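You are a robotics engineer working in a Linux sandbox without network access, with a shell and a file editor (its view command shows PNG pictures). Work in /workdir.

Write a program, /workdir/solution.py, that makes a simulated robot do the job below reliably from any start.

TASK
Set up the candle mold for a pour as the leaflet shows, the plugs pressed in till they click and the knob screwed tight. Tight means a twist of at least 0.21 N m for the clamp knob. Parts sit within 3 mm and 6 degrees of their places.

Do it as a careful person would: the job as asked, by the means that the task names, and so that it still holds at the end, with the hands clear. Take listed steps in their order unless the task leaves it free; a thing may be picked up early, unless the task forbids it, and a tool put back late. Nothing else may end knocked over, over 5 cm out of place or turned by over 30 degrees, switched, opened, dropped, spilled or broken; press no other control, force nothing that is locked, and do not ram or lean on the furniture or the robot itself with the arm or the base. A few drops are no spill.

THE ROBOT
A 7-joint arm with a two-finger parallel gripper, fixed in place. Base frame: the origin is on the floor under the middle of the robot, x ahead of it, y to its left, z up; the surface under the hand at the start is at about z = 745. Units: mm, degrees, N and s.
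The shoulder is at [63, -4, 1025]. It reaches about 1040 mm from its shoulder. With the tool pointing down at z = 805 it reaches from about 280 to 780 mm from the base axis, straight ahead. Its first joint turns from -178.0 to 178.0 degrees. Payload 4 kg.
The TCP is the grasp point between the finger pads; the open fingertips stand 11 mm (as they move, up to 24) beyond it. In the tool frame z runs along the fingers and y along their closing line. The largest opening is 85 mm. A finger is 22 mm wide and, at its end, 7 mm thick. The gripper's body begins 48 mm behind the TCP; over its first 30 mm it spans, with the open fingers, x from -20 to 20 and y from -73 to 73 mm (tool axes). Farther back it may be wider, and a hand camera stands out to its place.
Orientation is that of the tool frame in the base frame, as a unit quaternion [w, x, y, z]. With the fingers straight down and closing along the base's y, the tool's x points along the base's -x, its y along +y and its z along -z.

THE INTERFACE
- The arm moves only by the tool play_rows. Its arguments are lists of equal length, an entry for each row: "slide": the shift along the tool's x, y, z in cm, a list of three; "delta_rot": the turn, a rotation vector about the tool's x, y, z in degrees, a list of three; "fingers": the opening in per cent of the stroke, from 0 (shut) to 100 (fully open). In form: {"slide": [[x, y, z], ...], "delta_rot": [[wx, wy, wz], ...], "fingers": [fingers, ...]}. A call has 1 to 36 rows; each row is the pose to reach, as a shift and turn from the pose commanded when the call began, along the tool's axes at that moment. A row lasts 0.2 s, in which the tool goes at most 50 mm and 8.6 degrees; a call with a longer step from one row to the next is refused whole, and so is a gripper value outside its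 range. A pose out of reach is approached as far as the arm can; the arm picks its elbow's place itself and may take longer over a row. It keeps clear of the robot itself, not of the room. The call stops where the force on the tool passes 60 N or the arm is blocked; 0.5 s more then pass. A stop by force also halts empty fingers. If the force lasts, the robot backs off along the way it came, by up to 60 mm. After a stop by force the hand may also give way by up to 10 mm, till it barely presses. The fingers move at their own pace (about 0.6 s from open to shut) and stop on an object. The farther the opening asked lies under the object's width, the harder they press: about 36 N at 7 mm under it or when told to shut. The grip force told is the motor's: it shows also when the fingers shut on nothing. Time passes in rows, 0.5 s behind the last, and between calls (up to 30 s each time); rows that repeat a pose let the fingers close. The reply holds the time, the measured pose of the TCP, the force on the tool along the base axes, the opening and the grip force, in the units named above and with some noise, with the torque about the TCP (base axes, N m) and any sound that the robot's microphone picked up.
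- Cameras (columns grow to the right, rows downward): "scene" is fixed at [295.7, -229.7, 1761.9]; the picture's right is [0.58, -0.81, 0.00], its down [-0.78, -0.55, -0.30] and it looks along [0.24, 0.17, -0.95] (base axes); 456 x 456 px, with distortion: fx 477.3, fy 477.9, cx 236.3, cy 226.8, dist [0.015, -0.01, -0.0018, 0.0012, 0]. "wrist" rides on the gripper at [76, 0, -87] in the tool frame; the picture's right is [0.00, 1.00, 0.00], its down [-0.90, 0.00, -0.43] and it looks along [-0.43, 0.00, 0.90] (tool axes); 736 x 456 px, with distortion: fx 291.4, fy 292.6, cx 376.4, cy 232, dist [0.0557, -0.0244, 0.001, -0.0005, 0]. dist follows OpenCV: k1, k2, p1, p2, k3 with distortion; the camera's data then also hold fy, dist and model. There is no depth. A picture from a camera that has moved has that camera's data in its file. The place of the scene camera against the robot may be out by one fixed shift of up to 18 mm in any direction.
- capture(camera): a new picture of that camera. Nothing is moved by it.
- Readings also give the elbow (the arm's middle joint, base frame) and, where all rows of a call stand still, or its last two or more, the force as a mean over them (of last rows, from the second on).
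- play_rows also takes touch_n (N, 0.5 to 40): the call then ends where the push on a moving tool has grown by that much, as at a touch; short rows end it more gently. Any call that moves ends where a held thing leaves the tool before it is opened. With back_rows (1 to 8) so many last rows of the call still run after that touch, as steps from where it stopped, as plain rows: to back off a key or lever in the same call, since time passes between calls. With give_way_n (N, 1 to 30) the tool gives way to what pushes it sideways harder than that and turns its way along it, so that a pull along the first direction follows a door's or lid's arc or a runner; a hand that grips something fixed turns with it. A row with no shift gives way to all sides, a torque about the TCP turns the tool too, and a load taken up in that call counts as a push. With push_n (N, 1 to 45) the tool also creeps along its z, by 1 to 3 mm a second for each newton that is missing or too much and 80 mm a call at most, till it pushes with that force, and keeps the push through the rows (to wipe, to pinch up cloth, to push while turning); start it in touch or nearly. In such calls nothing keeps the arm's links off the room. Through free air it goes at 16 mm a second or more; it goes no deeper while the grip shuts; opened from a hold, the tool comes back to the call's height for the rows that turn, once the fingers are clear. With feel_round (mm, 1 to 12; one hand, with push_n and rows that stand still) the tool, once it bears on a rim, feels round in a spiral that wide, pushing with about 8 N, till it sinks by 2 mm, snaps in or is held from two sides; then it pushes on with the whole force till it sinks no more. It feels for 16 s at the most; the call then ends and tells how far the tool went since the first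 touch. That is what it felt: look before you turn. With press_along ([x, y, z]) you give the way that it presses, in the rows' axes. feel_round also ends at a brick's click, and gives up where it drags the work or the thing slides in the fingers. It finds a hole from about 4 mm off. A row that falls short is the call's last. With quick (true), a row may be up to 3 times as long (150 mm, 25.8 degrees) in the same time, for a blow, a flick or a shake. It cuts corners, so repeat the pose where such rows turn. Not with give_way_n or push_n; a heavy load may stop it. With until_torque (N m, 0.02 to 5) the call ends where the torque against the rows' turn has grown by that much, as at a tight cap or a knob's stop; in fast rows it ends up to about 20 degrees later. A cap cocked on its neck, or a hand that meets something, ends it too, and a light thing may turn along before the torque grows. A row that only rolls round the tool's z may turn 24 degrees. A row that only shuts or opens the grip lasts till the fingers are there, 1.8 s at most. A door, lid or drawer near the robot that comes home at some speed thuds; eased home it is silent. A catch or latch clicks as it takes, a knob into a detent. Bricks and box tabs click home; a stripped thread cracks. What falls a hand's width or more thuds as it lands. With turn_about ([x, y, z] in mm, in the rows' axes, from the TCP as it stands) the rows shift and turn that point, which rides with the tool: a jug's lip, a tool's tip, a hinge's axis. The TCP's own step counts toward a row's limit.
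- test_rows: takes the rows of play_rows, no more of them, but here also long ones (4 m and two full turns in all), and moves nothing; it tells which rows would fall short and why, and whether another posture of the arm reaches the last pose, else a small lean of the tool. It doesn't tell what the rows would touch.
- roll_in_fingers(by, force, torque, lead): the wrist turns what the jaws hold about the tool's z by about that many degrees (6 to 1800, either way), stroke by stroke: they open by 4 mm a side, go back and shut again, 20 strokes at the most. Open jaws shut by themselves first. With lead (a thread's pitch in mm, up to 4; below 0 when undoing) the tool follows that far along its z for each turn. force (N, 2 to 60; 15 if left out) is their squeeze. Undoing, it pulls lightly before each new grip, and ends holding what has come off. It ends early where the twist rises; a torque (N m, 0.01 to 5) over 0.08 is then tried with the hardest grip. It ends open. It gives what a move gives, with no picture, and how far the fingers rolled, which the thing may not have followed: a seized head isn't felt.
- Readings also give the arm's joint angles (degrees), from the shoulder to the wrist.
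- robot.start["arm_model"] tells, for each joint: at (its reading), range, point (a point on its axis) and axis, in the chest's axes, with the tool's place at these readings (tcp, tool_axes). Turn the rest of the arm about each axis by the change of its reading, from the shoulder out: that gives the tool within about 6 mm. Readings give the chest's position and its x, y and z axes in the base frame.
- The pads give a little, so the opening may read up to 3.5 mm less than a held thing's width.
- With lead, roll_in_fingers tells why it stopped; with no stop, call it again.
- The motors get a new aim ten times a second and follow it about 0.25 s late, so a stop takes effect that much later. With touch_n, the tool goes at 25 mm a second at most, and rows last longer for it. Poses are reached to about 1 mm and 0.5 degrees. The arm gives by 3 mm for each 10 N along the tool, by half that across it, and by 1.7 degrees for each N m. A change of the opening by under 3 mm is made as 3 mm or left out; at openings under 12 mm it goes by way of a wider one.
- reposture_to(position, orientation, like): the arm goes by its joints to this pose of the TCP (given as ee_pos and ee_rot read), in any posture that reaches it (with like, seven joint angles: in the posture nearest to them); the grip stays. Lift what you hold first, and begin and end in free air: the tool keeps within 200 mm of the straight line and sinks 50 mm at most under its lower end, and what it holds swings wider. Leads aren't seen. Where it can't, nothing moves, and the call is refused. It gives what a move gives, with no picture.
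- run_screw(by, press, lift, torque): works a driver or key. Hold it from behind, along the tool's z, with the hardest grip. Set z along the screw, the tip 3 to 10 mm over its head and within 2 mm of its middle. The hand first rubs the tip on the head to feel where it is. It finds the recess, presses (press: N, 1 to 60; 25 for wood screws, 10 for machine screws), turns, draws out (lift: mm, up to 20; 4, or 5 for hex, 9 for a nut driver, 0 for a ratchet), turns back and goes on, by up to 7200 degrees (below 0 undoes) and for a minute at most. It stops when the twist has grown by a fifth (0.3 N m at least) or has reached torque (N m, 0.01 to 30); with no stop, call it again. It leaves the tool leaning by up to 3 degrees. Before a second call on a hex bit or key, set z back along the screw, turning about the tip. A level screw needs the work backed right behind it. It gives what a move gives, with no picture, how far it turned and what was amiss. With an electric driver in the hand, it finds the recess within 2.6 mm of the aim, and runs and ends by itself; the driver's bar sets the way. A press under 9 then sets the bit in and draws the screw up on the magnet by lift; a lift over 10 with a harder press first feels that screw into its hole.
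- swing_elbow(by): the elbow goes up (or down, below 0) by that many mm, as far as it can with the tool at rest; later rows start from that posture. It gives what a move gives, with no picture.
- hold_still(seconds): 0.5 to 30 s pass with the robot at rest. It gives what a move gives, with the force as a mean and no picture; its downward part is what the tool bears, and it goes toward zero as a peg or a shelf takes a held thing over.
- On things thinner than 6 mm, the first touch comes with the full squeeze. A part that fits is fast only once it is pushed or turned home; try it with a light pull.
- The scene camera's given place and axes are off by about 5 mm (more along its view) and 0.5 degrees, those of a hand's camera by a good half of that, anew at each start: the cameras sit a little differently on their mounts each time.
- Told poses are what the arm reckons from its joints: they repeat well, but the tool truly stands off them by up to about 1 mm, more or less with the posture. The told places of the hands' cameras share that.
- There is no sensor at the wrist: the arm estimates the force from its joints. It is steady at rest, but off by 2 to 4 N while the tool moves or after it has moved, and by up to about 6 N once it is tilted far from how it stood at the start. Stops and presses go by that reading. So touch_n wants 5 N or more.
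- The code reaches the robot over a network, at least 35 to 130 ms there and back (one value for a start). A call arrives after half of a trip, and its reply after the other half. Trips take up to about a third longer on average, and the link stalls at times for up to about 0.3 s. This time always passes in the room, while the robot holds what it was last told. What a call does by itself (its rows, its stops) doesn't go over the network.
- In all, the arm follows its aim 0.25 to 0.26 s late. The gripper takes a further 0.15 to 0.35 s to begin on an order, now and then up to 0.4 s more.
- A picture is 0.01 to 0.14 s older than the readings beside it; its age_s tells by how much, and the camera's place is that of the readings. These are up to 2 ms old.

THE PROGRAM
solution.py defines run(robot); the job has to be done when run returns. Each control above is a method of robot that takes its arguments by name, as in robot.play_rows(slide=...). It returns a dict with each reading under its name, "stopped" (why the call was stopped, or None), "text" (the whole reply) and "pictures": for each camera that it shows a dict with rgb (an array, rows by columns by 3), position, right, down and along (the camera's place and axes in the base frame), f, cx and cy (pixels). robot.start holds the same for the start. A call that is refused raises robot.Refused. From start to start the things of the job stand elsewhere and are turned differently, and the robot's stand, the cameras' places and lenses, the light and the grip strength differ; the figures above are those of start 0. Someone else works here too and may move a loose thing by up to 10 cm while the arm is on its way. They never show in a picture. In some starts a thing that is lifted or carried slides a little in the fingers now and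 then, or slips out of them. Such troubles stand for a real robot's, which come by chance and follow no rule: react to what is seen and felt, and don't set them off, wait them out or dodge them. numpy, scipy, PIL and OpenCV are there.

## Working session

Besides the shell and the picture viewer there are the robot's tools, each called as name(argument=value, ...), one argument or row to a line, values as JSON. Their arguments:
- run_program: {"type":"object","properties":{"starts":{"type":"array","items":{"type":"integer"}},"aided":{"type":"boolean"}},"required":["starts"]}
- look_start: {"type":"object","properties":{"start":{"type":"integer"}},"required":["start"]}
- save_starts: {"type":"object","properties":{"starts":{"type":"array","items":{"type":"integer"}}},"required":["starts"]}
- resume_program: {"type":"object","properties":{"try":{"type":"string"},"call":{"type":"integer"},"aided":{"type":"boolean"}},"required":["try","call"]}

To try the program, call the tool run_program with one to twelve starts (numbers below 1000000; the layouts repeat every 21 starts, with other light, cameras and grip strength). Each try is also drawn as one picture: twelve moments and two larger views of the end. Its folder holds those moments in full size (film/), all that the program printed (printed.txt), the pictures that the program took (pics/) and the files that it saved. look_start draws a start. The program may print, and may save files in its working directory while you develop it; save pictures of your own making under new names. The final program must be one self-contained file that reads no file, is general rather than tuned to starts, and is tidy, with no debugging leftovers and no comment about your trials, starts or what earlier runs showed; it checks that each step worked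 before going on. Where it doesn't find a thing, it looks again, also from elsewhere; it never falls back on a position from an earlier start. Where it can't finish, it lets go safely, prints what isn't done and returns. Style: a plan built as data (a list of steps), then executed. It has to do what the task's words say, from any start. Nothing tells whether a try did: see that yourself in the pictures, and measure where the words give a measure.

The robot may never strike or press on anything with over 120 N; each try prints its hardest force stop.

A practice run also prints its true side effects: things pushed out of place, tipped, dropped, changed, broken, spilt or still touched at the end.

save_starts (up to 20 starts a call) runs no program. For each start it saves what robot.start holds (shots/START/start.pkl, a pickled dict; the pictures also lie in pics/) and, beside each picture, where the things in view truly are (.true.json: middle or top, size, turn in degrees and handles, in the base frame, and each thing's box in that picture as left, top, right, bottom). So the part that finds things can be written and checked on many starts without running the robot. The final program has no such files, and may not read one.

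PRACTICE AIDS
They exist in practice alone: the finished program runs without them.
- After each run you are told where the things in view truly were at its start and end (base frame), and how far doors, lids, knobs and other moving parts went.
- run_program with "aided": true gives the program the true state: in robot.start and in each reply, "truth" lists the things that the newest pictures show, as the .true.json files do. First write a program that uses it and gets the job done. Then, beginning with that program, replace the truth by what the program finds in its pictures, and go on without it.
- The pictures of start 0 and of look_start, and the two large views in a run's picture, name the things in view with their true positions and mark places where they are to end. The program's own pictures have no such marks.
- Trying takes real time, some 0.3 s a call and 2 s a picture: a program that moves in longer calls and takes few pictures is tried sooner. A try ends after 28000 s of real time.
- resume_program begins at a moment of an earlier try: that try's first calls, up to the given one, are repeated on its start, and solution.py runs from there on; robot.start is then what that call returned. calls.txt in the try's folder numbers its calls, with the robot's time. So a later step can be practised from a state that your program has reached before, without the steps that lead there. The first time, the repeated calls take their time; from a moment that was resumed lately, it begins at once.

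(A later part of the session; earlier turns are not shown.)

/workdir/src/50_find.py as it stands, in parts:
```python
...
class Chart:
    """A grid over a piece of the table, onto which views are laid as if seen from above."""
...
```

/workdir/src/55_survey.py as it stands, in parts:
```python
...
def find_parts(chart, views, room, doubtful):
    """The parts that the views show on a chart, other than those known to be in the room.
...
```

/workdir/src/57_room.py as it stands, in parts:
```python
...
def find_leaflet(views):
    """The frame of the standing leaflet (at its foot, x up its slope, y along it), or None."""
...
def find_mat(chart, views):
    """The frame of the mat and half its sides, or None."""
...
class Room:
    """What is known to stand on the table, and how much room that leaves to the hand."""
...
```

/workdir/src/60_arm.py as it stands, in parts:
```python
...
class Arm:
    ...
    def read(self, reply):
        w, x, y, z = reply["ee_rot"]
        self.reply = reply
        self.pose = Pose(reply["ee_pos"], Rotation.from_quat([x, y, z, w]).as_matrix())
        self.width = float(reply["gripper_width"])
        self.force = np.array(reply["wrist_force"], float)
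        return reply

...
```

```bash
cd /workdir && cat src/00_head.py src/10_geometry.py src/20_shapes.py src/30_camera.py src/40_fit.py
```

```text
"""Sets up the candle mold as its leaflet shows: plugs, wick pins, tubes, centering rings,
clamp cross, clamp knob.

Everything is found with the wrist camera, by fitting models of the parts to edges in its
pictures. Units are mm, degrees and N, in the robot's base frame.
"""
import itertools
from dataclasses import dataclass, field

import cv2
import numpy as np
from scipy import ndimage
from scipy.optimize import least_squares
from scipy.spatial.transform import Rotation

# ---------------------------------------------------------------- geometry

UP = np.array([0.0, 0.0, 1.0])


def vec(*values):
    return np.array(values, float)


def norm(v):
    return float(np.linalg.norm(v))


def unit(v):
    v = np.asarray(v, float)
    return v / np.maximum(np.linalg.norm(v, axis=-1, keepdims=True), 1e-9)


def wrap(angle, period=360.0):
    return (angle + period / 2) % period - period / 2


def bearing(v):
    """Compass angle of a vector's horizontal part, in degrees."""
    return float(np.degrees(np.arctan2(v[1], v[0])))


def compass(angle):
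    return vec(np.cos(np.radians(angle)), np.sin(np.radians(angle)), 0)


def angle_between(a, b):
    return float(np.degrees(np.arccos(np.clip(unit(a) @ unit(b), -1, 1))))


def turn(axis, degrees):
    return Rotation.from_rotvec(unit(axis) * np.radians(degrees)).as_matrix()


def turn_vector(matrix):
    return Rotation.from_matrix(matrix).as_rotvec(degrees=True)


def from_turn_vector(degrees):
    return Rotation.from_rotvec(degrees, degrees=True).as_matrix()


def swing(a, b):
    """The shortest rotation that takes direction a to direction b."""
    axis = np.cross(unit(a), unit(b))
    if norm(axis) < 1e-9:
        axis = np.cross(a, vec(0.6, 0.8, 0.0) if abs(a[2]) > 0.5 else UP)
    return turn(axis, angle_between(a, b))


class Pose:
    """A rigid frame: origin p and axes R (as columns)."""

    def __init__(self, p, R=None):
        self.p = np.array(p, float)
        self.R = np.eye(3) if R is None else np.array(R, float)

    def __mul__(self, other):
        return Pose(self.p + self.R @ other.p, self.R @ other.R)

    def inverse(self):
        return Pose(-self.R.T @ self.p, self.R.T)

    def to_world(self, points):
        return np.asarray(points, float) @ self.R.T + self.p

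    def to_local(self, points):
        return (np.asarray(points, float) - self.p) @ self.R

    def shifted(self, shift):
        return Pose(self.p + shift, self.R)

    def raised(self, height):
        return self.shifted(UP * height)

    @property
    def axis(self):
        return self.R[:, 2]

    @property
    def tilt(self):
        return angle_between(self.axis, UP)

    @property
    def yaw(self):
        return bearing(swing(self.axis, UP) @ self.R[:, 0])


def spun(pose, degrees):
    return Pose(pose.p, pose.R @ turn(UP, degrees))


def backed(tool, distance):
    return tool.shifted(-tool.axis * distance)


# ---------------------------------------------------------------- the kit

TABLE_FRONT = 270.0
TABLE_Z = 745.0
MAT_Z = 754.0


def circle(radius, z, count=48, centre=(0.0, 0.0)):
    a = np.linspace(0, 2 * np.pi, count, endpoint=False)
    return np.c_[centre[0] + radius * np.cos(a), centre[1] + radius * np.sin(a), np.full(count, z)]


def lathe(*profile, centre=(0.0, 0.0)):
    """Corner points of a convex round solid, from (radius, height) pairs."""
    return np.vstack([circle(r, z, centre=centre) for r, z in profile])


def cuboid(xs, ys, zs):
    return np.array(list(itertools.product(xs, ys, zs)), float)


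@dataclass(frozen=True)
class Mark:
    """A circle on a flat face that shows as an edge in brightness."""
    radius: float
    z: float
    facing: int           # +1 on the top face, -1 on the underside
    outward: int          # +1 brighter outside, -1 darker outside


@dataclass(eq=False)
class Kind:
    """A sort of part. Its frame lies in the middle of its underside, with z along its axis."""
    family: str
    size: str
    count: int
    colour: str
    radius: float
    height: float
    solids: list                # convex pieces, as corner points
    marks: list
    grip_radius: float          # of the cylinder that the fingers take
    grip_floor: float           # the fingertips stay above this height
    most_pitch: float           # how far the tool may lean against its axis while fitting it
    period: float = 0.0         # degrees after which it looks the same; 0 if it is round
    two_ended: bool = False
    sunk: float = 0.0           # how much of its foot is out of sight where it stands
    likely: float = 0.4         # the agreement with the views at which it may be there
    sure: float = 0.62          # and at which it is

    @property
    def name(self):
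        return f"{self.size} {self.family}".strip()

    @property
    def open_width(self):
        return 2 * self.grip_radius + 13

    @property
    def hover(self):
        """How far the hand stands back from its grasp to look."""
        return self.height - self.grip_floor + 32

    def middle(self, pose):
        return pose.p + pose.axis * self.height / 2


def plug_kind(size, colour, r):
    flange, boss = lathe((r + 3.8, 0), (r + 4.6, 1), (r + 4.6, 6)), lathe((r, 6), (r, 17.7), (r - 2.3, 20))
    marks = [Mark(4.6, 20, 1, 1), Mark(r - 2.3, 20, 1, -1)]
    return Kind("plug", size, 2, colour, r + 4.6, 20.0, [flange, boss], marks,
                grip_radius=r, grip_floor=7.0, most_pitch=10)


def ring_kind(size, colour, r):
    rim, spigot = lathe((r + 3.85, 5.3), (r + 3.85, 16)), lathe((r - 2, 0), (r, 2.5), (r, 5.3))
    marks = [Mark(r - 3.1, 16, 1, 1), Mark(7.35, 16, 1, -1), Mark(2.1, 16, 1, 1), Mark(r - 3.1, 0, -1, 1)]
    return Kind("ring", size, 2, colour, r + 3.85, 16.0, [rim, spigot], marks,
                grip_radius=r + 3.85, grip_floor=7.0, most_pitch=25, period=90)


def tube_kind(size, r):
    marks = [Mark(radius, z, facing, outward) for z, facing in ((70, 1), (0, -1))
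             for radius, outward in ((r + 0.75, 1), (r + 3.15, -1))]
    return Kind("tube", size, 2, "metal", r + 3.1, 70.0, [lathe((r + 3.1, 0), (r + 3.1, 70))], marks,
                grip_radius=r + 3.1, grip_floor=42.0, most_pitch=30, two_ended=True, sure=0.55)


def cross_kind(arm):
    ends = [lathe((8.7, 0), (8.7, 4.5), centre=arm * compass(a)[:2]) for a in (0, 90, 180, 270)]
    span = np.linspace(-arm, arm, 13)
    bars = [cuboid(span, (-4.6, 4.6), (0, 4.5)), cuboid((-4.6, 4.6), span, (0, 4.5))]
    return Kind("cross", "", 1, "red", arm + 8.7, 16.0, [lathe((11.9, 0), (11.9, 16))] + bars + ends,
                [Mark(4.5, 16, 1, 1)], grip_radius=11.9, grip_floor=5.5, most_pitch=20, period=90)


# The mold base. Its frame lies on the plate, at the post; the wide sockets are on its x axis.
SOCKET_OFFSET = 54.45
SOCKETS = [("wide", vec(SOCKET_OFFSET, 0, 0)), ("wide", vec(-SOCKET_OFFSET, 0, 0)),
           ("slim", vec(0, SOCKET_OFFSET, 0)), ("slim", vec(0, -SOCKET_OFFSET, 0))]
SOCKET_RADIUS = {"wide": 28.0, "slim": 21.95}
SOCKET_HEIGHT = 3.6
PLATE_Z = MAT_Z + 12
PLATE_HALF = 76.0
POST_HEIGHT = 116.0
HOLDER_HEIGHT = 20.0

PLUGS = {"wide": plug_kind("wide", "orange", 20.4), "slim": plug_kind("slim", "blue", 14.4)}
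RINGS = {"wide": ring_kind("wide", "orange", 20.4), "slim": ring_kind("slim", "blue", 14.4)}
TUBES = {"wide": tube_kind("wide", 20.4), "slim": tube_kind("slim", 14.4)}
PIN = Kind("pin", "", 4, "brass", 2.0, 87.0, [lathe((1, 0), (1.9, 2), (1.9, 85), (1, 87))], [],
           grip_radius=2.0, grip_floor=62.0, most_pitch=60, two_ended=True, sunk=16.0)
CROSS = cross_kind(SOCKET_OFFSET)
KNOB = Kind("knob", "", 1, "black", 16.0, 18.0, [lathe((15.9, 5), (15.9, 18)), lathe((8, 0), (8, 5))],
            [Mark(4.2, 18, 1, 1)], grip_radius=16.0, grip_floor=6.0, most_pitch=0)
KINDS = [*PLUGS.values(), *RINGS.values(), CROSS, *TUBES.values(), PIN, KNOB]


# ---------------------------------------------------------------- the hand and its camera

CAMERA = Pose(vec(76.4, 0, -86.6), turn(vec(0, 1, 0), -25.45) @ turn(UP, 90))


def fingertip_reach(opening):
    """How far the fingertips stand beyond the TCP at an opening."""
    return float(np.interp(opening, (0, 21, 32, 42.4, 54, 64.5, 75, 85.3),
                           (24, 24, 23.3, 22.1, 20.2, 17.8, 14.8, 11.1)))


def finger_boxes(opening):
    """The fingers as boxes (low corner, high corner) in the tool frame."""
    tip, y = fingertip_reach(opening), opening / 2
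    left = [((-11, y, tip - 12), (11, y + 10, tip)),
            ((-11, y, tip - 38), (11, y + 15, tip - 12)),
            ((-14, y, tip - 56), (14, y + 26, tip - 38)),
            ((-20, max(y - 20, 8), -80), (20, min(y + 48, 73), tip - 52))]
    right = [((lo[0], -hi[1], lo[2]), (hi[0], -lo[1], hi[2])) for lo, hi in left]
    return left + right


HAND_BOXES = [((-20, -40, -100), (20, 40, -48)),       # palm
              ((-58, -22, -112), (-20, 22, -62)),      # box behind the palm
              ((40, -20, -128), (108, 20, -76)),       # camera
              ((40, -48, -185), (92, 48, -125)),       # the arm's own camera housing
              ((-47, -32, -350), (47, 32, -92)),       # wrist
              ((-32, -47, -350), (32, 47, -92))]


def ramp(x, low, high):
    return np.clip((x - low) / (high - low), 0, 1)


class View:
    """A picture of the wrist camera, with the place that it was taken from."""

    def __init__(self, picture, tool, opening, mount):
        self.rgb = picture["rgb"].astype(np.float32)
        self.tool, self.opening = tool, opening
        self.focal = vec(picture["f"], picture.get("fy", picture["f"]))
        self.centre = vec(picture["cx"], picture["cy"])
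        self.dist = np.array(picture.get("dist", np.zeros(5)), float)
        self.remount(mount)

    def remount(self, mount):
        self.pose = self.tool * mount
        self.maps = {}

    def project(self, points, pose=None):
        q = (pose or self.pose).to_local(points).astype(np.float32 if np.ndim(points) > 2 else float)
        x, y = (q[..., i] / np.maximum(q[..., 2], 1.0) for i in (0, 1))
        k1, k2, p1, p2, k3 = self.dist.tolist()
        r2 = np.minimum(x * x + y * y, 2.8)
        k = 1 + r2 * (k1 + r2 * (k2 + r2 * k3))
        return self.centre + self.focal * np.stack([x * k + 2 * p1 * x * y + p2 * (r2 + 2 * x * x),
                                                    y * k + 2 * p2 * x * y + p1 * (r2 + 2 * y * y)], -1)

    def ray(self, pixel):
        plain = cv2.undistortPoints(((pixel - self.centre) / self.focal).reshape(-1, 1, 2), np.eye(3), self.dist)
        return unit(np.insert(plain.reshape(pixel.shape), 2, 1.0, -1) @ self.pose.R.T)

    def at_height(self, pixel, z):
        ray = self.ray(pixel)
        return self.pose.p + ray * (z - self.pose.p[2]) / min(ray[2], -1e-3)

    def scale(self, point):
        """Pixels per mm at a point."""
        return self.focal[0] / max(self.pose.to_local(point)[2], 1.0)

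    def sample(self, name, pixels):
        u, v = (np.atleast_2d(pixels[..., i]).astype(np.float32) for i in (0, 1))
        image = self.map(name)
        border = cv2.BORDER_CONSTANT if name == "free" else cv2.BORDER_REPLICATE
        values = cv2.remap(image, u, v, cv2.INTER_LINEAR, borderMode=border)
        return values.reshape(pixels.shape[:-1] + image.shape[2:])

    def sees(self, points):
        return self.sample("free", self.project(points)) > 0.99

    def map(self, name):
        if name not in self.maps:
            self.maps[name] = self.make_map(name).astype(np.float32)
        return self.maps[name]

    def make_map(self, name):
        if name == "rgb":
            return cv2.GaussianBlur(self.rgb, (0, 0), 0.6)
        if name == "light":
            return self.map("rgb").mean(2)
        if name == "hsv":
            return cv2.cvtColor(cv2.GaussianBlur(self.rgb, (0, 0), 0.8), cv2.COLOR_RGB2HSV)
        if name == "free":
            return self.free_of_hand()
        hue, saturation, value = cv2.split(self.map("hsv"))
        if name == "black":
            r, g, b = cv2.split(cv2.GaussianBlur(self.rgb, (0, 0), 1.0))
            level = max(float(np.percentile(value, 60)), 100.0)
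            return (ramp(value, 0.72 * min(level, 140), 0.55 * min(level, 140)) * ramp(saturation, 0.45, 0.3)
                    * ramp((g - r) / (g + 20), 0.13, 0.05))
        middle, width, pale = {"orange": (24, 13, 0.42), "blue": (218, 20, 0.40), "red": (356, 16, 0.28),
                               "brass": (52, 22, 0.36), "green": (172, 30, 0.17)}[name]
        return (ramp(abs(wrap(hue - middle)), width + 5, width - 5) * ramp(saturation, pale - 0.1, pale + 0.1)
                * ramp(value * saturation, 6, 14))

    def free_of_hand(self):
        """1 where the picture shows the room, 0 where it shows the gripper or its own border."""
        free = np.zeros(self.rgb.shape[:2], np.uint8)
        free[3:-3, 3:-3] = 1
        for lo, hi in finger_boxes(self.opening) + HAND_BOXES[:1]:
            corners = cuboid((lo[0], hi[0]), (lo[1], hi[1]), (max(lo[2], -70), hi[2]))
            pixels = self.project(self.tool.to_world(corners))
            cv2.fillConvexPoly(free, cv2.convexHull(np.round(pixels).astype(np.int32)), 0)
        return cv2.erode(free, np.ones((5, 5), np.uint8))


# ---------------------------------------------------------------- fitting models to edges

STEP = 0.5      # pixels between the samples across an edge


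def hulls(kind, pose, view):
    """For each convex piece, its outline: corner points (in the part's frame) and their pixels."""
    result = []
    for solid in kind.solids:
        pixels = view.project(pose.to_world(solid))
        order = cv2.convexHull(pixels.astype(np.float32), returnPoints=False).ravel()
        result.append((solid[order], pixels[order]))
    return result


def outward(pixels):
    """Normals of the sides of a convex polygon in the picture."""
    sides = np.roll(pixels, -1, 0) - pixels
    normals = unit(np.c_[sides[:, 1], -sides[:, 0]])
    return normals * np.sign(np.sum(normals * (pixels - pixels.mean(0))))


def silhouette(kind, pose, view):
    """Points on the outline of a part as a view shows it, and the outline's normals there."""
    pieces = [(corners, pixels, outward(pixels)) for corners, pixels in hulls(kind, pose, view)]
    points, normals = [], []
    for corners, pixels, sides in pieces:
        run = np.r_[0, np.cumsum(np.linalg.norm(np.roll(pixels, -1, 0) - pixels, axis=1))]
        along = np.linspace(0, run[-1], int(np.clip(run[-1] / 2.5, 12, 160)), endpoint=False)
        i = np.clip(np.searchsorted(run, along, side="right") - 1, 0, len(corners) - 1)
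        share = ((along - run[i]) / np.maximum(run[i + 1] - run[i], 1e-9))[:, None]
        spots = corners[i] + share * (np.roll(corners, -1, 0)[i] - corners[i])
        beside = view.project(pose.to_world(spots)) + 1.2 * sides[i]
        keep = np.ones(len(spots), bool)
        for _, other, other_sides in pieces:
            if other is not pixels:
                keep &= (beside @ other_sides.T - np.sum(other * other_sides, 1)).max(1) > 0.6
        points.append(spots[keep])
        normals.append(sides[i][keep])
    return np.vstack(points), np.vstack(normals)


def circle_normals(points, pose, view):
    pixels = view.project(pose.to_world(points))
    sides = np.roll(pixels, -1, 0) - np.roll(pixels, 1, 0)
    normals = unit(np.c_[sides[:, 1], -sides[:, 0]])
    return normals * np.sign(np.sum(normals * (pixels - pixels.mean(0))))


def model_edges(kind, pose, view):
    """The edges that a view should show of a part, as (points, normals, look) groups."""
    points, normals = silhouette(kind, pose, view)
    if kind.sunk and pose.tilt < 15:
        points, normals = points[points[:, 2] > kind.sunk], normals[points[:, 2] > kind.sunk]
    groups = []
    for mark in kind.marks:
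        middle = pose.to_world(vec(0, 0, mark.z))
        size = mark.radius * view.scale(middle)
        if mark.facing * pose.axis @ unit(view.pose.p - middle) > 0.2 and size > 2.5:
            rim = circle(mark.radius, mark.z, int(np.clip(2.5 * size, 12, 100)))
            groups.append((rim, circle_normals(rim, pose, view), mark.outward))
            if mark.radius >= kind.radius:
                apart = abs(points[:, 2] - mark.z) > 1
                points, normals = points[apart], normals[apart]
    return [(points, normals, kind.colour)] + groups


def find_edges(view, pixels, normals, look, reach):
    """Searches across each model point for its edge; gives offsets in pixels and weights (0 to 1).

    look is a colour (the outline of something of that colour), "metal" (any contrast), "ridge"
    (a bright line), or +1 / -1 (brighter / darker along the normal).
    """
    pad = 8
    offsets = np.arange(-round(reach / STEP) - pad, round(reach / STEP) + pad + 1) * STEP
    across = pixels[:, None] + normals[:, None] * offsets[None, :, None]
    along = np.c_[-normals[:, 1], normals[:, 0]][:, None]
    rgb = sum(view.sample("rgb", across + k * along) for k in (-1, 0, 1)) / 3
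    level = rgb.mean((1, 2))[:, None] + 25
    slope = ndimage.gaussian_filter1d(rgb, 0.7 / STEP, axis=1, order=1) / STEP
    contrast = np.sqrt((slope ** 2).mean(2)) / level
    if look == "ridge":
        light = rgb.mean(2)
        response = (ndimage.gaussian_filter1d(light, 1.5 / STEP, axis=1)
                    - ndimage.gaussian_filter1d(light, 3.0 / STEP, axis=1)) / level
    elif look == "metal" or (look == "brass" and reach <= 2):
        response = contrast
    elif look in (1, -1):
        response = look * slope.mean(2) / level
    else:
        drop = -ndimage.gaussian_filter1d(view.sample(look, across), 1.2 / STEP, axis=1, order=1) / STEP
        response = 0.3 * drop if reach > 2 else contrast * ramp(drop, 0.02, 0.12)
    inner = response[:, pad:-pad]
    peaks = (inner >= response[:, pad - 1:-pad - 1]) & (inner > response[:, pad + 1:-pad + 1])
    nearness = 1 - 0.5 * (offsets[pad:-pad] / reach) ** 2
    best = np.argmax(np.sqrt(np.maximum(inner, 0)) * peaks * nearness, 1)
    rows = np.arange(len(best))
    before, here, after = (response[rows, best + pad + k] for k in (-1, 0, 1))
    shift = np.clip(0.5 * (after - before) / np.maximum(2 * here - before - after, 1e-9), -0.5, 0.5)
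    return offsets[best + pad] + STEP * shift, ramp(here, 0.008, 0.03) * peaks[rows, best]


def match_edges(kind, pose, view, reach):
    """The model points in free view, their normals, and the offsets and weights of the edges found."""
    found = []
    for points, normals, look in model_edges(kind, pose, view):
        points = pose.to_world(points)
        pixels = view.project(points)
        free = view.sample("free", pixels) > 0.99 if len(points) else np.zeros(0, bool)
        if free.any():
            found.append((points[free], normals[free],
                          *find_edges(view, pixels[free], normals[free], look, reach)))
    return [np.concatenate(column) for column in zip(*found)]


def agreement(kind, pose, views):
    """The share of a part's expected edges that the views show in their places."""
    shares = []
    for view in views:
        found = match_edges(kind, pose, view, 2.0)
        if found:
            shares.append(found[3] * np.exp(-0.5 * (found[2] / 0.8) ** 2))
    return float(np.concatenate(shares).mean()) if shares else 0.0


def fit(kind, pose, views, freedom=np.eye(6), reaches=(8, 5, 3, 3, 2, 1.5, 1.5)):
    """Moves a part's pose till its edges lie on those of the views.

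    The rows of freedom are the allowed motions: a shift (mm) and a turn about the part's middle
    (scaled to mm at its rim).
    """
    lever = max(kind.radius, kind.height / 2)
    for reach in reaches:
        middle = kind.middle(pose)
        normal, right = np.eye(len(freedom)) * 2.0, np.zeros(len(freedom))
        for view in views:
            found = match_edges(kind, pose, view, reach)
            if not found:
                continue
            points, normals, offsets, weights = found
            pixels = view.project(points)
            per_mm = np.stack([np.sum((view.project(points + 0.1 * e) - pixels) * normals, 1) / 0.1
                               for e in np.eye(3)], 1)
            slopes = np.c_[per_mm, np.cross(points - middle, per_mm) / lever] @ freedom.T
            weights = weights / (1 + (offsets / (0.35 * reach)) ** 2)
            normal += slopes.T @ (slopes * weights[:, None])
            right += slopes.T @ (offsets * weights)
        move = np.linalg.solve(normal, right) @ freedom
        rotation = from_turn_vector(np.degrees(move[3:] / lever))
        pose = Pose(middle + move[:3] + rotation @ (pose.p - middle), rotation @ pose.R)
    return pose


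def motions(shifts=(), turns=()):
    """The freedom for fit: shifts along and turns about the given directions."""
    return np.array([np.r_[d, 0, 0, 0] for d in shifts] + [np.r_[0, 0, 0, d] for d in turns], float)
```

```bash
cd /workdir && cat src/50_find.py src/55_survey.py src/57_room.py
```

```text
# ---------------------------------------------------------------- finding things

class Chart:
    """A grid over a piece of the table, onto which views are laid as if seen from above."""

    def __init__(self, low, high, room=None, cell=2.0):
        self.cell = cell
        self.grid = np.stack(np.meshgrid(np.arange(low[0], high[0], cell),
                                         np.arange(low[1], high[1], cell), indexing="ij"), -1)
        self.level = room.level(np.insert(self.grid, 2, 0.0, -1)) if room else None

    def layer(self, view, name, z):
        """A map of the view as it would lie at height z, and where that is in sight."""
        pixels = view.project(np.dstack([self.grid, np.full(self.grid.shape[:2], z)]))
        return view.sample(name, pixels), view.sample("free", pixels)

    def stencil(self, points, half):
        """A kernel that takes the mean over these horizontal offsets."""
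        n = int(half / self.cell) + 2
        kernel = np.zeros((2 * n + 1, 2 * n + 1), np.float32)
        np.add.at(kernel, tuple(np.round(points[:, :2] / self.cell).astype(int).T + n), 1 / len(points))
        return cv2.GaussianBlur(kernel, (0, 0), 0.5)

    def peaks(self, score, count, apart):
        """The places of the highest local maxima, best first, and their indices in the grid."""
        top = ndimage.maximum_filter(score, size=2 * int(apart / self.cell) + 1)
        cells = np.argwhere((score == top) & (score > 0.02))
        cells = cells[np.argsort(-score[tuple(cells.T)])[:count]]
        return [(self.grid[tuple(cell)], tuple(cell)) for cell in cells]

    def contains(self, point):
        return bool(np.all(point[:2] >= self.grid[0, 0]) and np.all(point[:2] <= self.grid[-1, -1]))


def spread(image, kernel):
    return cv2.filter2D(image.astype(np.float32), -1, kernel, borderType=cv2.BORDER_CONSTANT)


def bright_circles(chart, views, radius, z):
    """For each place, how well the views show a bright circle round it at height z."""
    kernel = chart.stencil(circle(radius, 0, 360), radius)
    total, seen = 0.0, 0.3
    for view in views:
        light, free = chart.layer(view, "light", z)
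        around = cv2.GaussianBlur(light, (0, 0), 4.0 / chart.cell)
        total = total + spread(np.clip((light - around) / (around + 25) / 0.15, -1, 1) * free, kernel)
        seen = seen + spread(free, kernel)
    return total / seen


def socket_rims(base):
    return [base.to_world(circle(SOCKET_RADIUS[size], SOCKET_HEIGHT, 72, spot[:2])) for size, spot in SOCKETS]


def find_base(chart, views):
    """The mold base, from the pattern of its four sockets; None if no view shows it."""
    best, base = 0.15, None
    for view in views:
        rims = {size: cv2.dilate(np.maximum(bright_circles(chart, [view], radius, PLATE_Z + SOCKET_HEIGHT), 0),
                                 np.ones((3, 3), np.uint8)) for size, radius in SOCKET_RADIUS.items()}
        for yaw in np.arange(-90, 90, 3.0):
            steps = [np.round((turn(UP, yaw) @ spot)[:2] / chart.cell).astype(int) for _, spot in SOCKETS]
            score = np.prod([np.roll(rims[size], -step, (0, 1)) for (size, _), step in zip(SOCKETS, steps)], 0)
            if score.max() ** 0.25 > best:
                spot = chart.grid[np.unravel_index(score.argmax(), score.shape)]
                best, base = score.max() ** 0.25, Pose(np.r_[spot, PLATE_Z], turn(UP, yaw))
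    return base


def calibrate(base, views):
    """Fits the camera's mount and the base's place to the socket rims in all views together.

    Gives the mount, the base, and the median miss in pixels.
    """
    def unpack(x):
        return (CAMERA * Pose(x[:3], from_turn_vector(x[3:6])),
                Pose(base.p + x[6:9], turn(UP, x[9]) @ base.R))

    def misses(x):
        mount, place = unpack(x)
        points = np.vstack(socket_rims(place))
        return np.concatenate([np.sum((view.project(points[used], view.tool * mount) - pixels) * normals, 1)
                               for view, used, pixels, normals in seen])

    x = np.zeros(10)
    stiffness = vec(0.5, 0.5, 0.5, 4, 4, 4, 0, 0, 10, 0)
    for reach in (12, 9, 6, 3, 2):
        mount, place = unpack(x)
        rims, seen = socket_rims(place), []
        for view in views:
            view.remount(mount)
            pixels = view.project(np.vstack(rims))
            normals = np.vstack([circle_normals(rim, Pose(np.zeros(3)), view) for rim in rims])
            offsets, weights = find_edges(view, pixels, normals, "ridge", reach)
            used = (weights > 0.9) & (view.sample("free", pixels) > 0.99)
            seen.append((view, used, (pixels + normals * offsets[:, None])[used], normals[used]))
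        scale = reach / 4
        x = least_squares(lambda x: np.r_[scale * np.arcsinh(misses(x) / scale), stiffness * x], x).x
    mount, place = unpack(x)
    for view in views:
        view.remount(mount)
    return mount, place, float(np.median(abs(misses(x))))


def posed(kind, middle, axis, spin=0.0):
    R = swing(UP, axis) @ turn(UP, spin)
    return Pose(middle - R[:, 2] * kind.height / 2, R)


def lowest(kind, pose):
    return float(pose.to_world(np.vstack(kind.solids))[:, 2].min())


def blobs(view, colour):
    """The patches of a colour in a view, as (middle pixel, area in pixels)."""
    mask = ((view.map(colour) > 0.5) & (view.map("free") > 0)).astype(np.uint8)
    contours, _ = cv2.findContours(cv2.morphologyEx(mask, cv2.MORPH_CLOSE, np.ones((3, 3), np.uint8)),
                                   cv2.RETR_EXTERNAL, cv2.CHAIN_APPROX_NONE)
    moments = [cv2.moments(contour) for contour in contours]
    return [(vec(m["m10"], m["m01"]) / m["m00"], m["m00"]) for m in moments if m["m00"] > 60]


def colour_spots(kind, chart, views):
    """Places of patches that have this kind's colour and about its size, the most often seen first."""
    area = 2800.0 if kind is CROSS else np.pi * kind.radius ** 2
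    spots = []
    for view in views:
        for pixel, size in blobs(view, kind.colour):
            spot = view.at_height(pixel, MAT_Z + 7)
            if chart.contains(spot) and 0.4 < size / view.scale(spot) ** 2 / area < 2.2:
                spots.append(spot)
    groups = []
    while spots:
        points = np.array(spots)
        near = np.linalg.norm(points[:, None] - points[None], axis=2) < 16
        group = near[near.sum(1).argmax()]
        groups.append(np.median(points[group], 0))
        spots = list(points[~group])
    return groups


def attitudes(kind):
    """Ways in which a part may lie, as (axis, spin): the usual one first, then all others."""
    spins = (0, 22, 45, 67) if kind is CROSS else (0,)
    tilts = (20, 160) if kind is CROSS else (35, 90, 145)
    others = [turn(compass(a), tilt) @ UP for tilt in tilts for a in range(0, 360, 60)] + [-UP]
    return [(UP, spin) for spin in spins], [(axis, spin) for axis in others for spin in spins[::2]]


def standing_tubes(kind, chart, views):
    for z in (MAT_Z, TABLE_Z, PLATE_Z + 6):
        score = bright_circles(chart, views, kind.radius - 1.2, z + kind.height)
        for spot, _ in chart.peaks(score, 4, 20):
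            yield Pose(np.r_[spot, z])


def lying_rods(kind, chart, views):
    """Lists of poses in which a tube or pin might lie: the tube found by its long edges, the pin by its colour."""
    z, half = chart.level + kind.radius, kind.height / 2
    layers = []
    for view in views:
        image, free = chart.layer(view, "brass" if kind is PIN else "light", z)
        steep = 1 / (1 + (np.linalg.norm(chart.grid - view.pose.p[:2], axis=2) / (view.pose.p[2] - z) / 0.6) ** 4)
        layers.append((image if kind is PIN else np.array(np.gradient(np.log(image + 25))),
                       (cv2.erode(free, np.ones((3, 3), np.uint8)) * steep).astype(np.float32)))
    seen = sum(weight for _, weight in layers) + 0.1
    scores, directions = [], range(0, 180, 6)
    for direction in directions:
        along, across = compass(direction), compass(direction + 90)

        def strip(aside, low=-half, high=half):
            return chart.stencil(np.linspace(low, high, 90)[:, None] * along + aside * across, 1.8 * half)

        if kind is PIN:
            brass = sum(image * weight for image, weight in layers) / seen
            scores.append(spread(brass, strip(0) - (strip(-7) + strip(7)) / 2))
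            continue
        edges = sum(ramp(abs(gx * across[0] + gy * across[1]) - 2 * abs(gx * along[0] + gy * along[1]), 0.01, 0.05)
                    * weight for (gx, gy), weight in layers) / seen
        beyond = (strip(0, half + 6, half + 25) + strip(0, -half - 25, -half - 6)) / 2
        lines = cv2.dilate(np.maximum(spread(edges, strip(0) - 0.8 * beyond), 0), np.ones((3, 3), np.uint8))
        step = np.round(1.06 * kind.radius * across[:2] / chart.cell).astype(int)
        scores.append(np.sqrt(np.roll(lines, step, (0, 1)) * np.roll(lines, -step, (0, 1))))
    for spot, cell in chart.peaks(cv2.GaussianBlur(np.max(scores, 0), (0, 0), 0.8), 10, 14):
        axis = compass(directions[np.argmax([score[cell] for score in scores])])
        yield [posed(kind, np.r_[spot, z[cell]] + shift * axis, axis) for shift in (0, -12, 12)]


def standing_pins(chart, views):
    total, seen = 0.0, 3.0
    for view in views:
        for z in np.arange(MAT_Z + 20, MAT_Z + PIN.height, 6):
            brass, free = chart.layer(view, "brass", z)
            total, seen = total + brass * free, seen + free
    score = cv2.GaussianBlur(total / seen, (0, 0), 0.7)
    for spot, _ in chart.peaks(score, 8, 14):
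        yield Pose(np.r_[spot, MAT_Z])


@dataclass(eq=False)
class Part:
    kind: Kind
    pose: Pose
    score: float = 1.0

    @property
    def middle(self):
        return self.kind.middle(self.pose)

    def overlaps(self, other):
        """Whether the two cannot both be there."""
        room = sum(min(part.kind.radius, 25.0, part.kind.height / 2 + 8) for part in (self, other))
        return norm(self.middle - other.middle) < max(0.7 * room, 10.0)


def nearest_views(point, views, count=4):
    usable = [view for view in views if view.sees(point)]
    return sorted(usable, key=lambda view: norm(view.pose.p - point))[:count]


def refined(kind, guesses, views):
    """The part that fits the views best, starting from each of the guessed poses."""
    parts = [Part(kind, guesses[0], 0.0)]
    views = nearest_views(parts[0].middle, views)
    if len(views) < 2:
        return parts[0]
    for guess in guesses:
        pose = fit(kind, guess, views, np.eye(6)[:3], (8,))
        pose = fit(kind, pose, views, np.eye(6), (8, 5, 4, 3, 2, 1.5))
        if kind.two_ended and pose.axis[2] < 0:
            pose = posed(kind, kind.middle(pose), -pose.axis)
        if lowest(kind, pose) > TABLE_Z - 4:
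            rarity = 0.08 if pose.tilt > 60 and not kind.two_ended else 0.0
            parts.append(Part(kind, pose, agreement(kind, pose, views) - rarity))
    best = max(parts, key=lambda part: part.score)
    if best.score > 0 and best.pose.tilt < 12 and kind is not PIN:
        pose = fit(kind, posed(kind, best.middle, UP, best.pose.yaw), views, motions(np.eye(3), [UP]), (3, 2, 1.5))
        upright = Part(kind, pose, agreement(kind, pose, views))
        if upright.score > best.score - 0.05:
            return upright
    return best


def guesses_of(kind, chart, views):
    """Rough poses of things that may be of this kind: lists of them, one for each place.

    The poses in which such a part usually rests come first, then the unusual ones.
    """
    if kind.two_ended:
        standing = list(standing_pins(chart, views) if kind is PIN else standing_tubes(kind, chart, views))
        yield [[pose] for pose in standing]
        tipped = [turn(compass(a), 14) @ UP for a in range(0, 360, 60)]
        yield ([[posed(kind, pose.p + (UP - axis / 2) * kind.height, axis) for axis in tipped] for pose in standing]
               + list(lying_rods(kind, chart, views)))
    else:
        spots = colour_spots(kind, chart, views)
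        for ways in attitudes(kind):
            yield [[posed(kind, spot, axis, spin) for axis, spin in ways] for spot in spots]


def find_parts(chart, views, room, doubtful):
    """The parts that the views show on a chart, other than those known to be in the room.

    The doubtful parts compete with what is newly found.
    """
    def missing(kind, parts):
        return kind.count - sum(part.kind is kind for part in known + parts)

    known = room.loose + room.seated
    sources = {kind: guesses_of(kind, chart, views) for kind in KINDS}
    candidates, found = list(doubtful), []
    for _ in ("usual", "unusual"):
        sure = [part for part in found if part.score > part.kind.sure]
        for kind in KINDS:
            if missing(kind, sure) > 0:
                candidates += [refined(kind, guesses, views) for guesses in next(sources[kind])
                               if not any(Part(kind, guesses[0]).overlaps(part) for part in known + sure)]
        found = []
        for part in sorted(candidates, key=lambda part: -part.score):
            if (part.score > part.kind.likely and missing(part.kind, found) > 0 and room.admits(part)
                    and not any(part.overlaps(other) for other in known + found)):
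                found.append(part)
    find_parts.candidates = candidates #DEV
    return found


def with_spokes_on_axes(ring, views):
    """A ring's pose, turned about its axis so that its spokes lie along its x and y."""
    inner, hub = (mark.radius for mark in ring.kind.marks[:2])
    likeness = np.zeros(360)
    for view in views:
        def colours(radius):
            pixels = view.project(ring.pose.to_world(circle(radius, ring.kind.height, 360)))
            return view.sample("rgb", pixels), view.sample("free", pixels)

        face = np.median(colours(inner + 3)[0], 0)
        for radius in np.linspace(hub + 1.5, inner - 1.5, 4):
            rgb, free = colours(radius)
            likeness += free * np.exp(-3 * np.linalg.norm(rgb - face, axis=1) / norm(face))
    return spun(ring.pose, np.argmax(ndimage.gaussian_filter1d(likeness.reshape(4, 90).sum(0), 2, mode="wrap")))


# ---------------------------------------------------------------- the table and what stands on it

LEAFLET_SIZE = (420.0, 300.0)
LEAFLET_RULES = (-201, -67, 67, 201)      # the upright lines between its panels, from its middle


def landmarks(views):
    """Points in space, from the features that pairs of views have in common."""
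    sift, matcher, features, points = cv2.SIFT_create(contrastThreshold=0.015), cv2.BFMatcher(), [], []
    for view in views:
        grey = np.clip(view.map("light"), 0, 255).astype(np.uint8)
        keys, looks = sift.detectAndCompute(grey, view.map("free").astype(np.uint8))
        if len(keys) > 1:
            features.append((view.pose.p, view.ray(np.array([key.pt for key in keys])), looks))
    for (a, rays_a, looks_a), (b, rays_b, looks_b) in itertools.combinations(features, 2):
        for match, second in matcher.knnMatch(looks_a, looks_b, k=2):
            u, v = rays_a[match.queryIdx], rays_b[match.trainIdx]
            if match.distance < 0.75 * second.distance and u @ v < 0.985:
                s, t = np.linalg.lstsq(np.c_[u, -v], b - a, rcond=None)[0]
                if min(s, t) > 100 and norm(a + s * u - b - t * v) < 2.0:
                    points.append(a + s * u)
    return np.array(points).reshape(-1, 3)


def find_leaflet(views):
    """The frame of the standing leaflet (at its foot, x up its slope, y along it), or None."""
    points = landmarks(views)
    points = points[points[:, 2] > PLATE_Z + 8]
    on_sheet, random = points[:0], np.random.default_rng(0)
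    for _ in range(600 if len(points) > 25 else 0):
        a, b, c = random.choice(points, 3, replace=False)
        normal = unit(np.cross(b - a, c - a))
        near = points[abs((points - a) @ normal) < 2.5]
        if abs(normal[2]) < 0.8 and norm(normal) > 0.5 and len(near) > len(on_sheet):
            on_sheet = near
    if len(on_sheet) < 25:
        return None
    centre = on_sheet.mean(0)
    normal = np.linalg.svd(on_sheet - centre, full_matrices=False)[2][2]
    normal *= np.sign(normal[2])
    slope = unit(UP - normal[2] * normal)
    sheet = Pose(centre - slope * (centre[2] - TABLE_Z) / slope[2], np.c_[slope, np.cross(normal, slope), normal])
    grid = sheet.to_world(cuboid(np.arange(20, 170, 2.0), np.arange(-400, 401), (0,))).reshape(-1, 801, 3)
    dark, seen = 0.0, 20.0
    for view in views:
        pixels = view.project(grid)
        light, free = view.sample("light", pixels), view.sample("free", pixels)
        dark = dark + np.sum(np.clip(1 - light / (cv2.blur(light, (15, 1)) + 1), -0.06, 0.06) * free, 0)
        seen = seen + free.sum(0)
    rules = ndimage.maximum_filter1d(dark / seen, 5)
    middle = np.argmax(sum(np.roll(rules, -rule) for rule in LEAFLET_RULES)[300:501]) - 100
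    return sheet.shifted(sheet.R[:, 1] * middle)


def find_mat(chart, views):
    """The frame of the mat and half its sides, or None."""
    layers = [chart.layer(view, "green", MAT_Z) for view in views]
    green = sum(image * free for image, free in layers) / (sum(free for _, free in layers) + 0.1) > 0.5
    patches, count = ndimage.label(ndimage.binary_opening(ndimage.binary_closing(green, iterations=2), iterations=4))
    if not count:
        return None
    largest = patches == 1 + np.argmax(np.bincount(patches.ravel())[1:])
    centre, sides, angle = cv2.minAreaRect(chart.grid[largest].astype(np.float32))
    return Pose(vec(*centre, MAT_Z), turn(UP, angle)), np.array(sides) / 2 + 1


def skin(solids):
    """Points all over convex solids that stand upright, some millimetres apart."""
    points = []
    for solid in solids:
        low, high = solid[:, 2].min(), solid[:, 2].max()
        outline = np.unique(solid[::2 if len(solid) > 90 else 1, :2].round(), axis=0)
        core = (outline + outline.mean(0)) / 2
        points += [np.c_[outline, np.full(len(outline), z)] for z in np.linspace(low, high, int((high - low) / 12) + 2)]
        points += [np.c_[core, np.full(len(core), z)] for z in (low, high)]
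    points = np.vstack(points)
    return points[np.unique((points / 4).round(), axis=0, return_index=True)[1]]


SKINS = {kind: skin(kind.solids) for kind in KINDS}
CORNERS = np.array(list(itertools.product((0, 1), repeat=3)))
POST = skin([lathe((4, 0), (4, POST_HEIGHT))])
PIN_HOLDER = skin([lathe((9, 0), (9, HOLDER_HEIGHT))])


def hand_boxes(opening):
    return np.array(finger_boxes(opening) + HAND_BOXES, float)


class Room:
    """What is known to stand on the table, and how much room that leaves to the hand."""

    def __init__(self, base, mat, leaflet):
        self.base, self.leaflet = base, leaflet
        self.floors = [(Pose(base.p + UP * SOCKET_HEIGHT, base.R @ turn(UP, 45)), vec(PLATE_HALF, PLATE_HALF))]
        self.floors += [mat] if mat else []
        self.fixtures = [base.to_world(POST)]
        if leaflet:
            width, height = LEAFLET_SIZE
            self.fixtures.append(leaflet.to_world(cuboid(np.linspace(0, height, 26),
                                                         np.linspace(-width / 2, width / 2, 36), (0,))))
        self.loose = []
        self.seated = []
        self.refuted = []

    def is_complete(self):
        return sum(part.score > part.kind.likely + 0.08 for part in self.loose + self.seated) == len(PLAN)

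    def admits(self, part):
        """Whether a part could really be where it was found."""
        if self.leaflet:
            _, along, off = self.leaflet.to_local(part.middle)
            if abs(along) < LEAFLET_SIZE[0] / 2 and off < min(part.kind.radius, 10):
                return False
        return part.score > part.kind.sure or not any(
            other.kind is part.kind and norm(other.middle - part.middle) < 10 for other in self.refuted)

    def add(self, parts):
        self.loose += parts
        self.fixtures += [PIN_HOLDER + np.r_[part.pose.p[:2], MAT_Z] for part in parts
                          if part.kind is PIN and part.pose.tilt < 10 and self.level(part.pose.p) <= MAT_Z]

    def refute(self, part):
        self.loose.remove(part)
        self.refuted.append(part)

    def in_sight(self, part, views):
        """In how many of the views the top of a part is hidden neither by the hand nor by other parts."""
        top = part.middle + UP * (part.middle[2] - lowest(part.kind, part.pose))
        cloud = self.cloud(top, without=part) - top
        cloud, count = cloud[cloud[:, 2] > 12], 0
        for view in views:
            sight = unit(view.pose.p - top)
            if view.sees(np.array([top, part.middle])).all():
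                count += np.linalg.norm(np.cross(cloud, sight), axis=1).min(initial=99) > 6
        return count

    def level(self, points):
        """The height of the surface under each point."""
        level = np.full(np.shape(points)[:-1], TABLE_Z)
        for frame, half in self.floors:
            over = np.all(abs(frame.to_local(points)[..., :2]) < half, -1)
            level = np.where(over, np.maximum(level, frame.p[2]), level)
        return level

    def cloud(self, near=None, without=None):
        """Points on all things but one; with near, on those within the hand's length of that place."""
        parts = [part.pose.to_world(SKINS[part.kind]) for part in self.loose + self.seated if part is not without]
        points = np.vstack(self.fixtures + parts)
        return points if near is None else points[np.linalg.norm(points[:, :2] - near[:2], axis=1) < 260]

    def headroom(self, tool, opening):
        """The least height of the hand above the table, mat or plate."""
        corners = tool.to_world(hand_boxes(opening)[:, CORNERS, (0, 1, 2)])
        return float(np.min(corners[..., 2] - self.level(corners)))

    def clearance(self, tool, opening, cloud):
        """The least gap between the hand and the points, up to 30 mm."""
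        boxes, points = hand_boxes(opening), tool.to_local(cloud)
        points = points[np.all((points > boxes.min((0, 1)) - 30) & (points < boxes.max((0, 1)) + 30), 1)]
        outside = np.maximum(np.maximum(boxes[:, :1] - points, points - boxes[:, 1:]), 0)
        return float(np.linalg.norm(outside, axis=2).min(initial=30.0))

    def gap_round(self, kind, pose, cloud):
        """The least gap between a part and the points or the table, up to 30 mm."""
        points = pose.to_local(cloud)
        aside = np.hypot(points[:, 0], points[:, 1]) - kind.radius
        along = abs(points[:, 2] - kind.height / 2) - kind.height / 2
        surface = pose.to_world(SKINS[kind])
        gap = min(float(np.min(surface[:, 2] - self.level(surface))), 30.0)
        return float(np.hypot(np.maximum(aside, 0), np.maximum(along, 0)).min(initial=gap))
```

```bash
cd /workdir && cat w/b.sh w/dev.py w/lg.sh w/lib.py w/ev.py
```

```text
#!/bin/bash
cd /workdir; cat src/*.py "$@" w/dev.py > solution.py


# ================= development recorder (not part of the final program)
import pickle as _pk, time as _tm, traceback as _tb, builtins as _bi
_LOG = open('log.txt', 'w'); _VIEWS = []
def log(*a): _bi.print(*a, file=_LOG, flush=True)
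np.set_printoptions(suppress=True, precision=2, linewidth=200)
class _Rec:
    def __init__(s, r): s._r = r; s.start = r.start; s.Refused = r.Refused; s.n = 0
    def __getattr__(s, name):
        f = getattr(s._r, name)
        def g(**kw):
            r = f(**kw); s.n += 1
            opt = {k: v for k, v in kw.items() if k not in ('slide', 'delta_rot', 'fingers', 'position', 'orientation', 'like', 'camera')}
            if 'ee_pos' in r:
                std = ('time', 'ee_', 'wrist_force', 'moment', 'grip', 'joint', 'elbow', 'chest')
                extra = [l[:230] for l in r['text'].split('\n') if not l.startswith(std)]
                log(f"  #{s.n} {name} {len(kw.get('slide', []))} {opt or ''} t={r['time']} p={r['ee_pos']} F={r['wrist_force']} M={r['moment']} w={r['gripper_width']} g={r['grip_force']} J={[round(j) for j in r['joint angles']]}", ' | '.join(extra))
            else: log(f"  #{s.n} {name} view {len(_VIEWS)}" if name == 'capture' else f"  #{s.n} {name} {r['text'][:200]}")
            if name == 'capture': s.pic = r
            return r
        return g
_look = Arm.look
def _rec_look(self):
    v = _look(self); pic = self.robot.pic
    _VIEWS.append(dict(pic=pic['pictures']['wrist'], tool=(v.tool.p, v.tool.R), opening=v.opening, mount=(self.mount.p, self.mount.R), truth=pic.get('truth'), call=self.robot.n)); return v
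Arm.look = _rec_look
_run = run
def run(robot):
    t0 = _tm.process_time()
    try: _run(_Rec(robot))
    except Exception: log(_tb.format_exc()); raise
    finally:
        log('cpu', round(_tm.process_time() - t0)); _pk.dump(_VIEWS, open('views.pkl', 'wb'))
#!/bin/bash
# compact log view: lg.sh run [pattern-from] ; drops plain moves
f=$(ls -d /workdir/runs/$1*/log.txt | head -1)
sed -n "/${2:-^mount}/,\$p" $f | grep -v capture | sed -E 's/ J=\[[^]]*\]//; s/ M=\[[^]]*\]//; s/play_rows //; s/; the commanded pose now lies.*got//; s/the force on the tool changed by as much as was asked/touch/; s/mean force: \[[^]]*\]//' | cut -c1-300
import glob, pickle, json, sys, time
for _f in sorted(glob.glob('/workdir/src/*.py')): exec(compile(open(_f).read(),_f,'exec'))
np.set_printoptions(suppress=True,precision=2,linewidth=200)
def told_tool(pic):
    return Pose(pic['position'],Rotation.from_matrix(np.c_[pic['right'],pic['down'],pic['along']]).as_matrix())*CAMERA.inverse()
def load(run,mount=None):
    S=pickle.load(open(f'/workdir/runs/{run}/shots.pkl','rb')); Vs=[]
    for s in S:
        if 'wrist' not in s['pictures']: continue
        pic=s['pictures']['wrist']; v=View(pic,told_tool(pic),s['read']['gripper_width'],mount or CAMERA); v.name=s.get('name'); Vs.append(v)
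    return Vs
def draw(view,items,centre=None,half=70,zoom=3,gain=1.3):
    c=np.round(view.project(items[0][0].middle(items[0][1]) if centre is None else centre)).astype(int)
    M=np.array([[zoom,0,-(c[0]-half)*zoom],[0,zoom,-(c[1]-half)*zoom]],float)
    im=cv2.warpAffine(np.clip(view.rgb[:,:,::-1]*gain,0,255).astype(np.uint8),M,(int(2*half*zoom),)*2,flags=cv2.INTER_CUBIC)
    for kind,pose in items:
        f=match_edges(kind,pose,view,2.0)
        if not f: continue
        for p,o,w in zip(view.project(f[0]),f[2],f[3]):
            q=M@np.r_[p,1]; cv2.circle(im,(int(round(q[0])),int(round(q[1]))),1,(0,255,0) if w*np.exp(-.5*(o/.8)**2)>.5 else (255,0,255),-1)
    return im
def sheet(L,n,name='w/m.png'):
    L=list(L)
    while len(L)%n: L.append(L[0]*0)
    cv2.imwrite('/workdir/'+name,np.vstack([np.hstack(L[k:k+n]) for k in range(0,len(L),n)]))
def views(run,mount='last'):
    D=pickle.load(open(glob.glob(f'/workdir/runs/{run}*/views.pkl')[0] if not run[-1].isdigit() or '_' not in run else f'/workdir/runs/{run}/views.pkl','rb')); out=[]
    for d in D:
        v=View(d['pic'],Pose(*d['tool']),d['opening'],Pose(*D[-1]['mount']) if mount=='last' else mount); v.truth=d['truth']; v.call=d['call']; out.append(v)
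    return out
def truth(i):
    T={}
    for c in('scene','wrist'):
        for t in json.load(open(f'/workdir/shots/{i%21}/pics/000_{c}.true.json'))['things']: T[(t['name'],tuple(t['centre']))]=t
    return list(T.values())
def recal(run):
    V=views(run)[:12 if run<'008' else 15]
    base=find_base(Chart((480,-20),(700,400)),V[6:8] if run<'008' else V[1:3]); m,base,e=calibrate(base,V); return views(run,m),base,m,e
exec(open('/workdir/w/lib.py').read())
NAME={'mold plug':'plug','mold tube':'tube','centering ring':'ring','wick pin':'pin','clamp cross':'cross','clamp knob':'knob'}
def short(n):
    for a,b in NAME.items(): n=n.replace(a,b)
    return n
def report(found,cand,T,verbose=True):
    used=set(); out=[]
    for p in sorted(found,key=lambda p:p.kind.name):
        c=[(norm(p.middle-t['centre']),i) for i,t in enumerate(T) if short(t['name'])==p.kind.name]
        d,i=min(c) if c else (999,-1)
        if d<15: used.add(i); out.append(f"{p.kind.name} {p.score:.2f} e={p.middle-T[i]['centre']} t{p.pose.tilt:.0f}/{T[i]['tilt']}" if verbose or d>2.5 or p.score<p.kind.sure else '')
        else: out.append(f"?? {p.kind.name} {p.score:.2f} {p.middle} t{p.pose.tilt:.0f}")
    for i,t in enumerate(T):
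        if i not in used: out.append(f"MISSED {t['name']} {t['centre']} t{t['tilt']}")
    f=[p for p in cand if not any(norm(p.middle-q.middle)<6 and p.kind is q.kind for q in found)]
    out.append('false: '+', '.join(f"{p.kind.name} {p.score:.2f}{'o' if any(p.overlaps(q) for q in found) else ''}" for p in sorted(f,key=lambda p:-p.score)[:6]))
    print(len(found),'; '.join(o for o in out if o))
if __name__=='__main__':
  for run in sys.argv[1:]:
    V,base=recal(run)[:2]; V=V[:12 if run<'008' else 15]; i=int(run.split('start')[1]); t0=time.time()
    lo,hi=base.p+vec(-300,-520,0),base.p+vec(300,520,0); room=Room(base,find_mat(Chart(lo,hi),V),None); found=find_parts(Chart(lo,hi,room),V,[]); cand=find_parts.candidates
    print(run,round(time.time()-t0,1),end=' '); report(found,cand,truth(i),len(sys.argv)<3)
```

```bash
cd /workdir && python - <<'E'
import re
s=open('w/ev.py').read()
s=s.replace("found=find_parts(Chart(lo,hi,room),V,[]);","found=find_parts(Chart(lo,hi,room),V,room,[]);")
s=s.replace("room=Room(base,find_mat(Chart(lo,hi),V),None)","room=Room(base,find_mat(Chart(lo,hi),V),find_leaflet(V))")
open('w/ev.py','w').write(s)
E
w/b.sh && python -c "import solution" && rm -f log.txt && time python w/ev.py 009_start0 007_start2 007_start10 007_start12 007_start16 007_start18 007_start6; grep -n "swing_elbow" runs/009_start0/log.txt | head -3; grep -n "swing" runs/009_start0/calls.txt | head -3
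```

```text
009_start0 29.9 18 ?? knob 0.73 [ 693.39 -248.26  762.74] t0; ?? wide plug 0.77 [615.14 174.58 764.67] t0; false: slim plug 0.48o, slim ring 0.46o, slim ring 0.43o, wide ring 0.43o, wide plug 0.43o, slim plug 0.42o
007_start2 32.3 17 ?? knob 0.78 [ 811.42 -120.35  762.49] t0; pin 0.83 e=[1.48 1.35 1.53] t1/2; ?? wide plug 0.80 [665.63 395.87 763.85] t0; ?? wide tube 0.61 [661.55 537.95 771.58] t89; MISSED slim mold tube [476.0, 358.0, 763.0] t90; MISSED wide mold tube [717.0, 563.0, 789.0] t0; false: slim tube 0.50, slim ring 0.47o, wide tube 0.47o, slim tube 0.47, slim ring 0.45o, slim plug 0.44o
007_start10 29.0 18 ?? knob 0.73 [ 742.28 -230.57  762.41] t0; ?? wide plug 0.71 [593.98 352.5  764.11] t0; ?? wide tube 0.42 [708.89 489.04 768.51] t90; MISSED wide mold tube [811.0, 411.0, 768.0] t90; false: slim plug 0.47o, slim ring 0.45o, slim ring 0.41o, slim plug 0.40o, wide plug 0.40o, wide plug 0.37o
007_start12 25.3 18 ?? pin 0.94 [710.67 -84.56 797.62] t2; ?? pin 0.88 [ 710.78 -124.61  796.49] t2; false: slim ring 0.50o, wide plug 0.47o, slim plug 0.45o, wide tube 0.44, wide tube 0.43, wide ring 0.43o
007_start16 54.0 18 ?? knob 0.64 [ 739.99 -180.64  762.38] t13; slim plug 0.51 e=[ 1.55 -0.33 -1.04] t23/28; ?? wide plug 0.63 [699.15 148.14 765.33] t0; false: wide tube 0.57o, slim ring 0.44o, slim plug 0.43o, slim ring 0.43o, slim plug 0.42o, wide ring 0.39o
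007_start18 17.9 18 ?? knob 0.78 [ 753.48 -236.83  761.96] t0; ?? wide plug 0.77 [600.85 330.39 763.95] t0; ?? wide tube 0.58 [678.7  487.18 775.72] t88; MISSED wide mold tube [787.0, 438.0, 785.0] t14; false: wide tube 0.56o, wide tube 0.54, pin 0.48, slim ring 0.46o, pin 0.42, wide plug 0.42o
007_start6 18.7 18 ?? knob 0.65 [ 798.41 -166.66  762.02] t0; ?? wide plug 0.64 [660.76 297.11 763.76] t0; false: slim ring 0.42o, slim plug 0.42o, wide plug 0.38o, wide plug 0.37o, slim ring 0.37o, wide ring 0.32o
64:  #40 swing_elbow 0 {'by': 150} t=89.2 p=[493.6, 326.1, 809.7] F=[2.3, 0.7, -0.1] M=[-0.07, 0.34, -0.03] w=37.3 g=22.2 J=[33, 52, -8, 71, 6, 67, -5] out of reach, approached as far as the arm can: row 1
225:  #155 swing_elbow 0 {'by': 150} t=291.0 p=[541.5, 2.0, 913.8] F=[1.1, 0.8, 0.1] M=[-0.02, 0.18, 0.03] w=16.7 g=0.1 J=[8, 31, 13, 91, -8, 59, -68] out of reach, approached as far as the arm can: row 1
252:  #174 swing_elbow 0 {'by': 150} t=324.5 p=[542.1, 79.2, 914.1] F=[1.2, 2.7, -0.3] M=[-0.26, 0.23, 0.03] w=16.7 g=0.0 J=[-6, 34, -24, 88, 15, 61, 56] out of reach, approached as far as the arm can: row 1
40:40 89.2 s swing_elbow
155:155 291.0 s swing_elbow
174:174 324.5 s swing_elbow
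real	3m37.693s
user	3m56.390s
sys	0m5.786s
```

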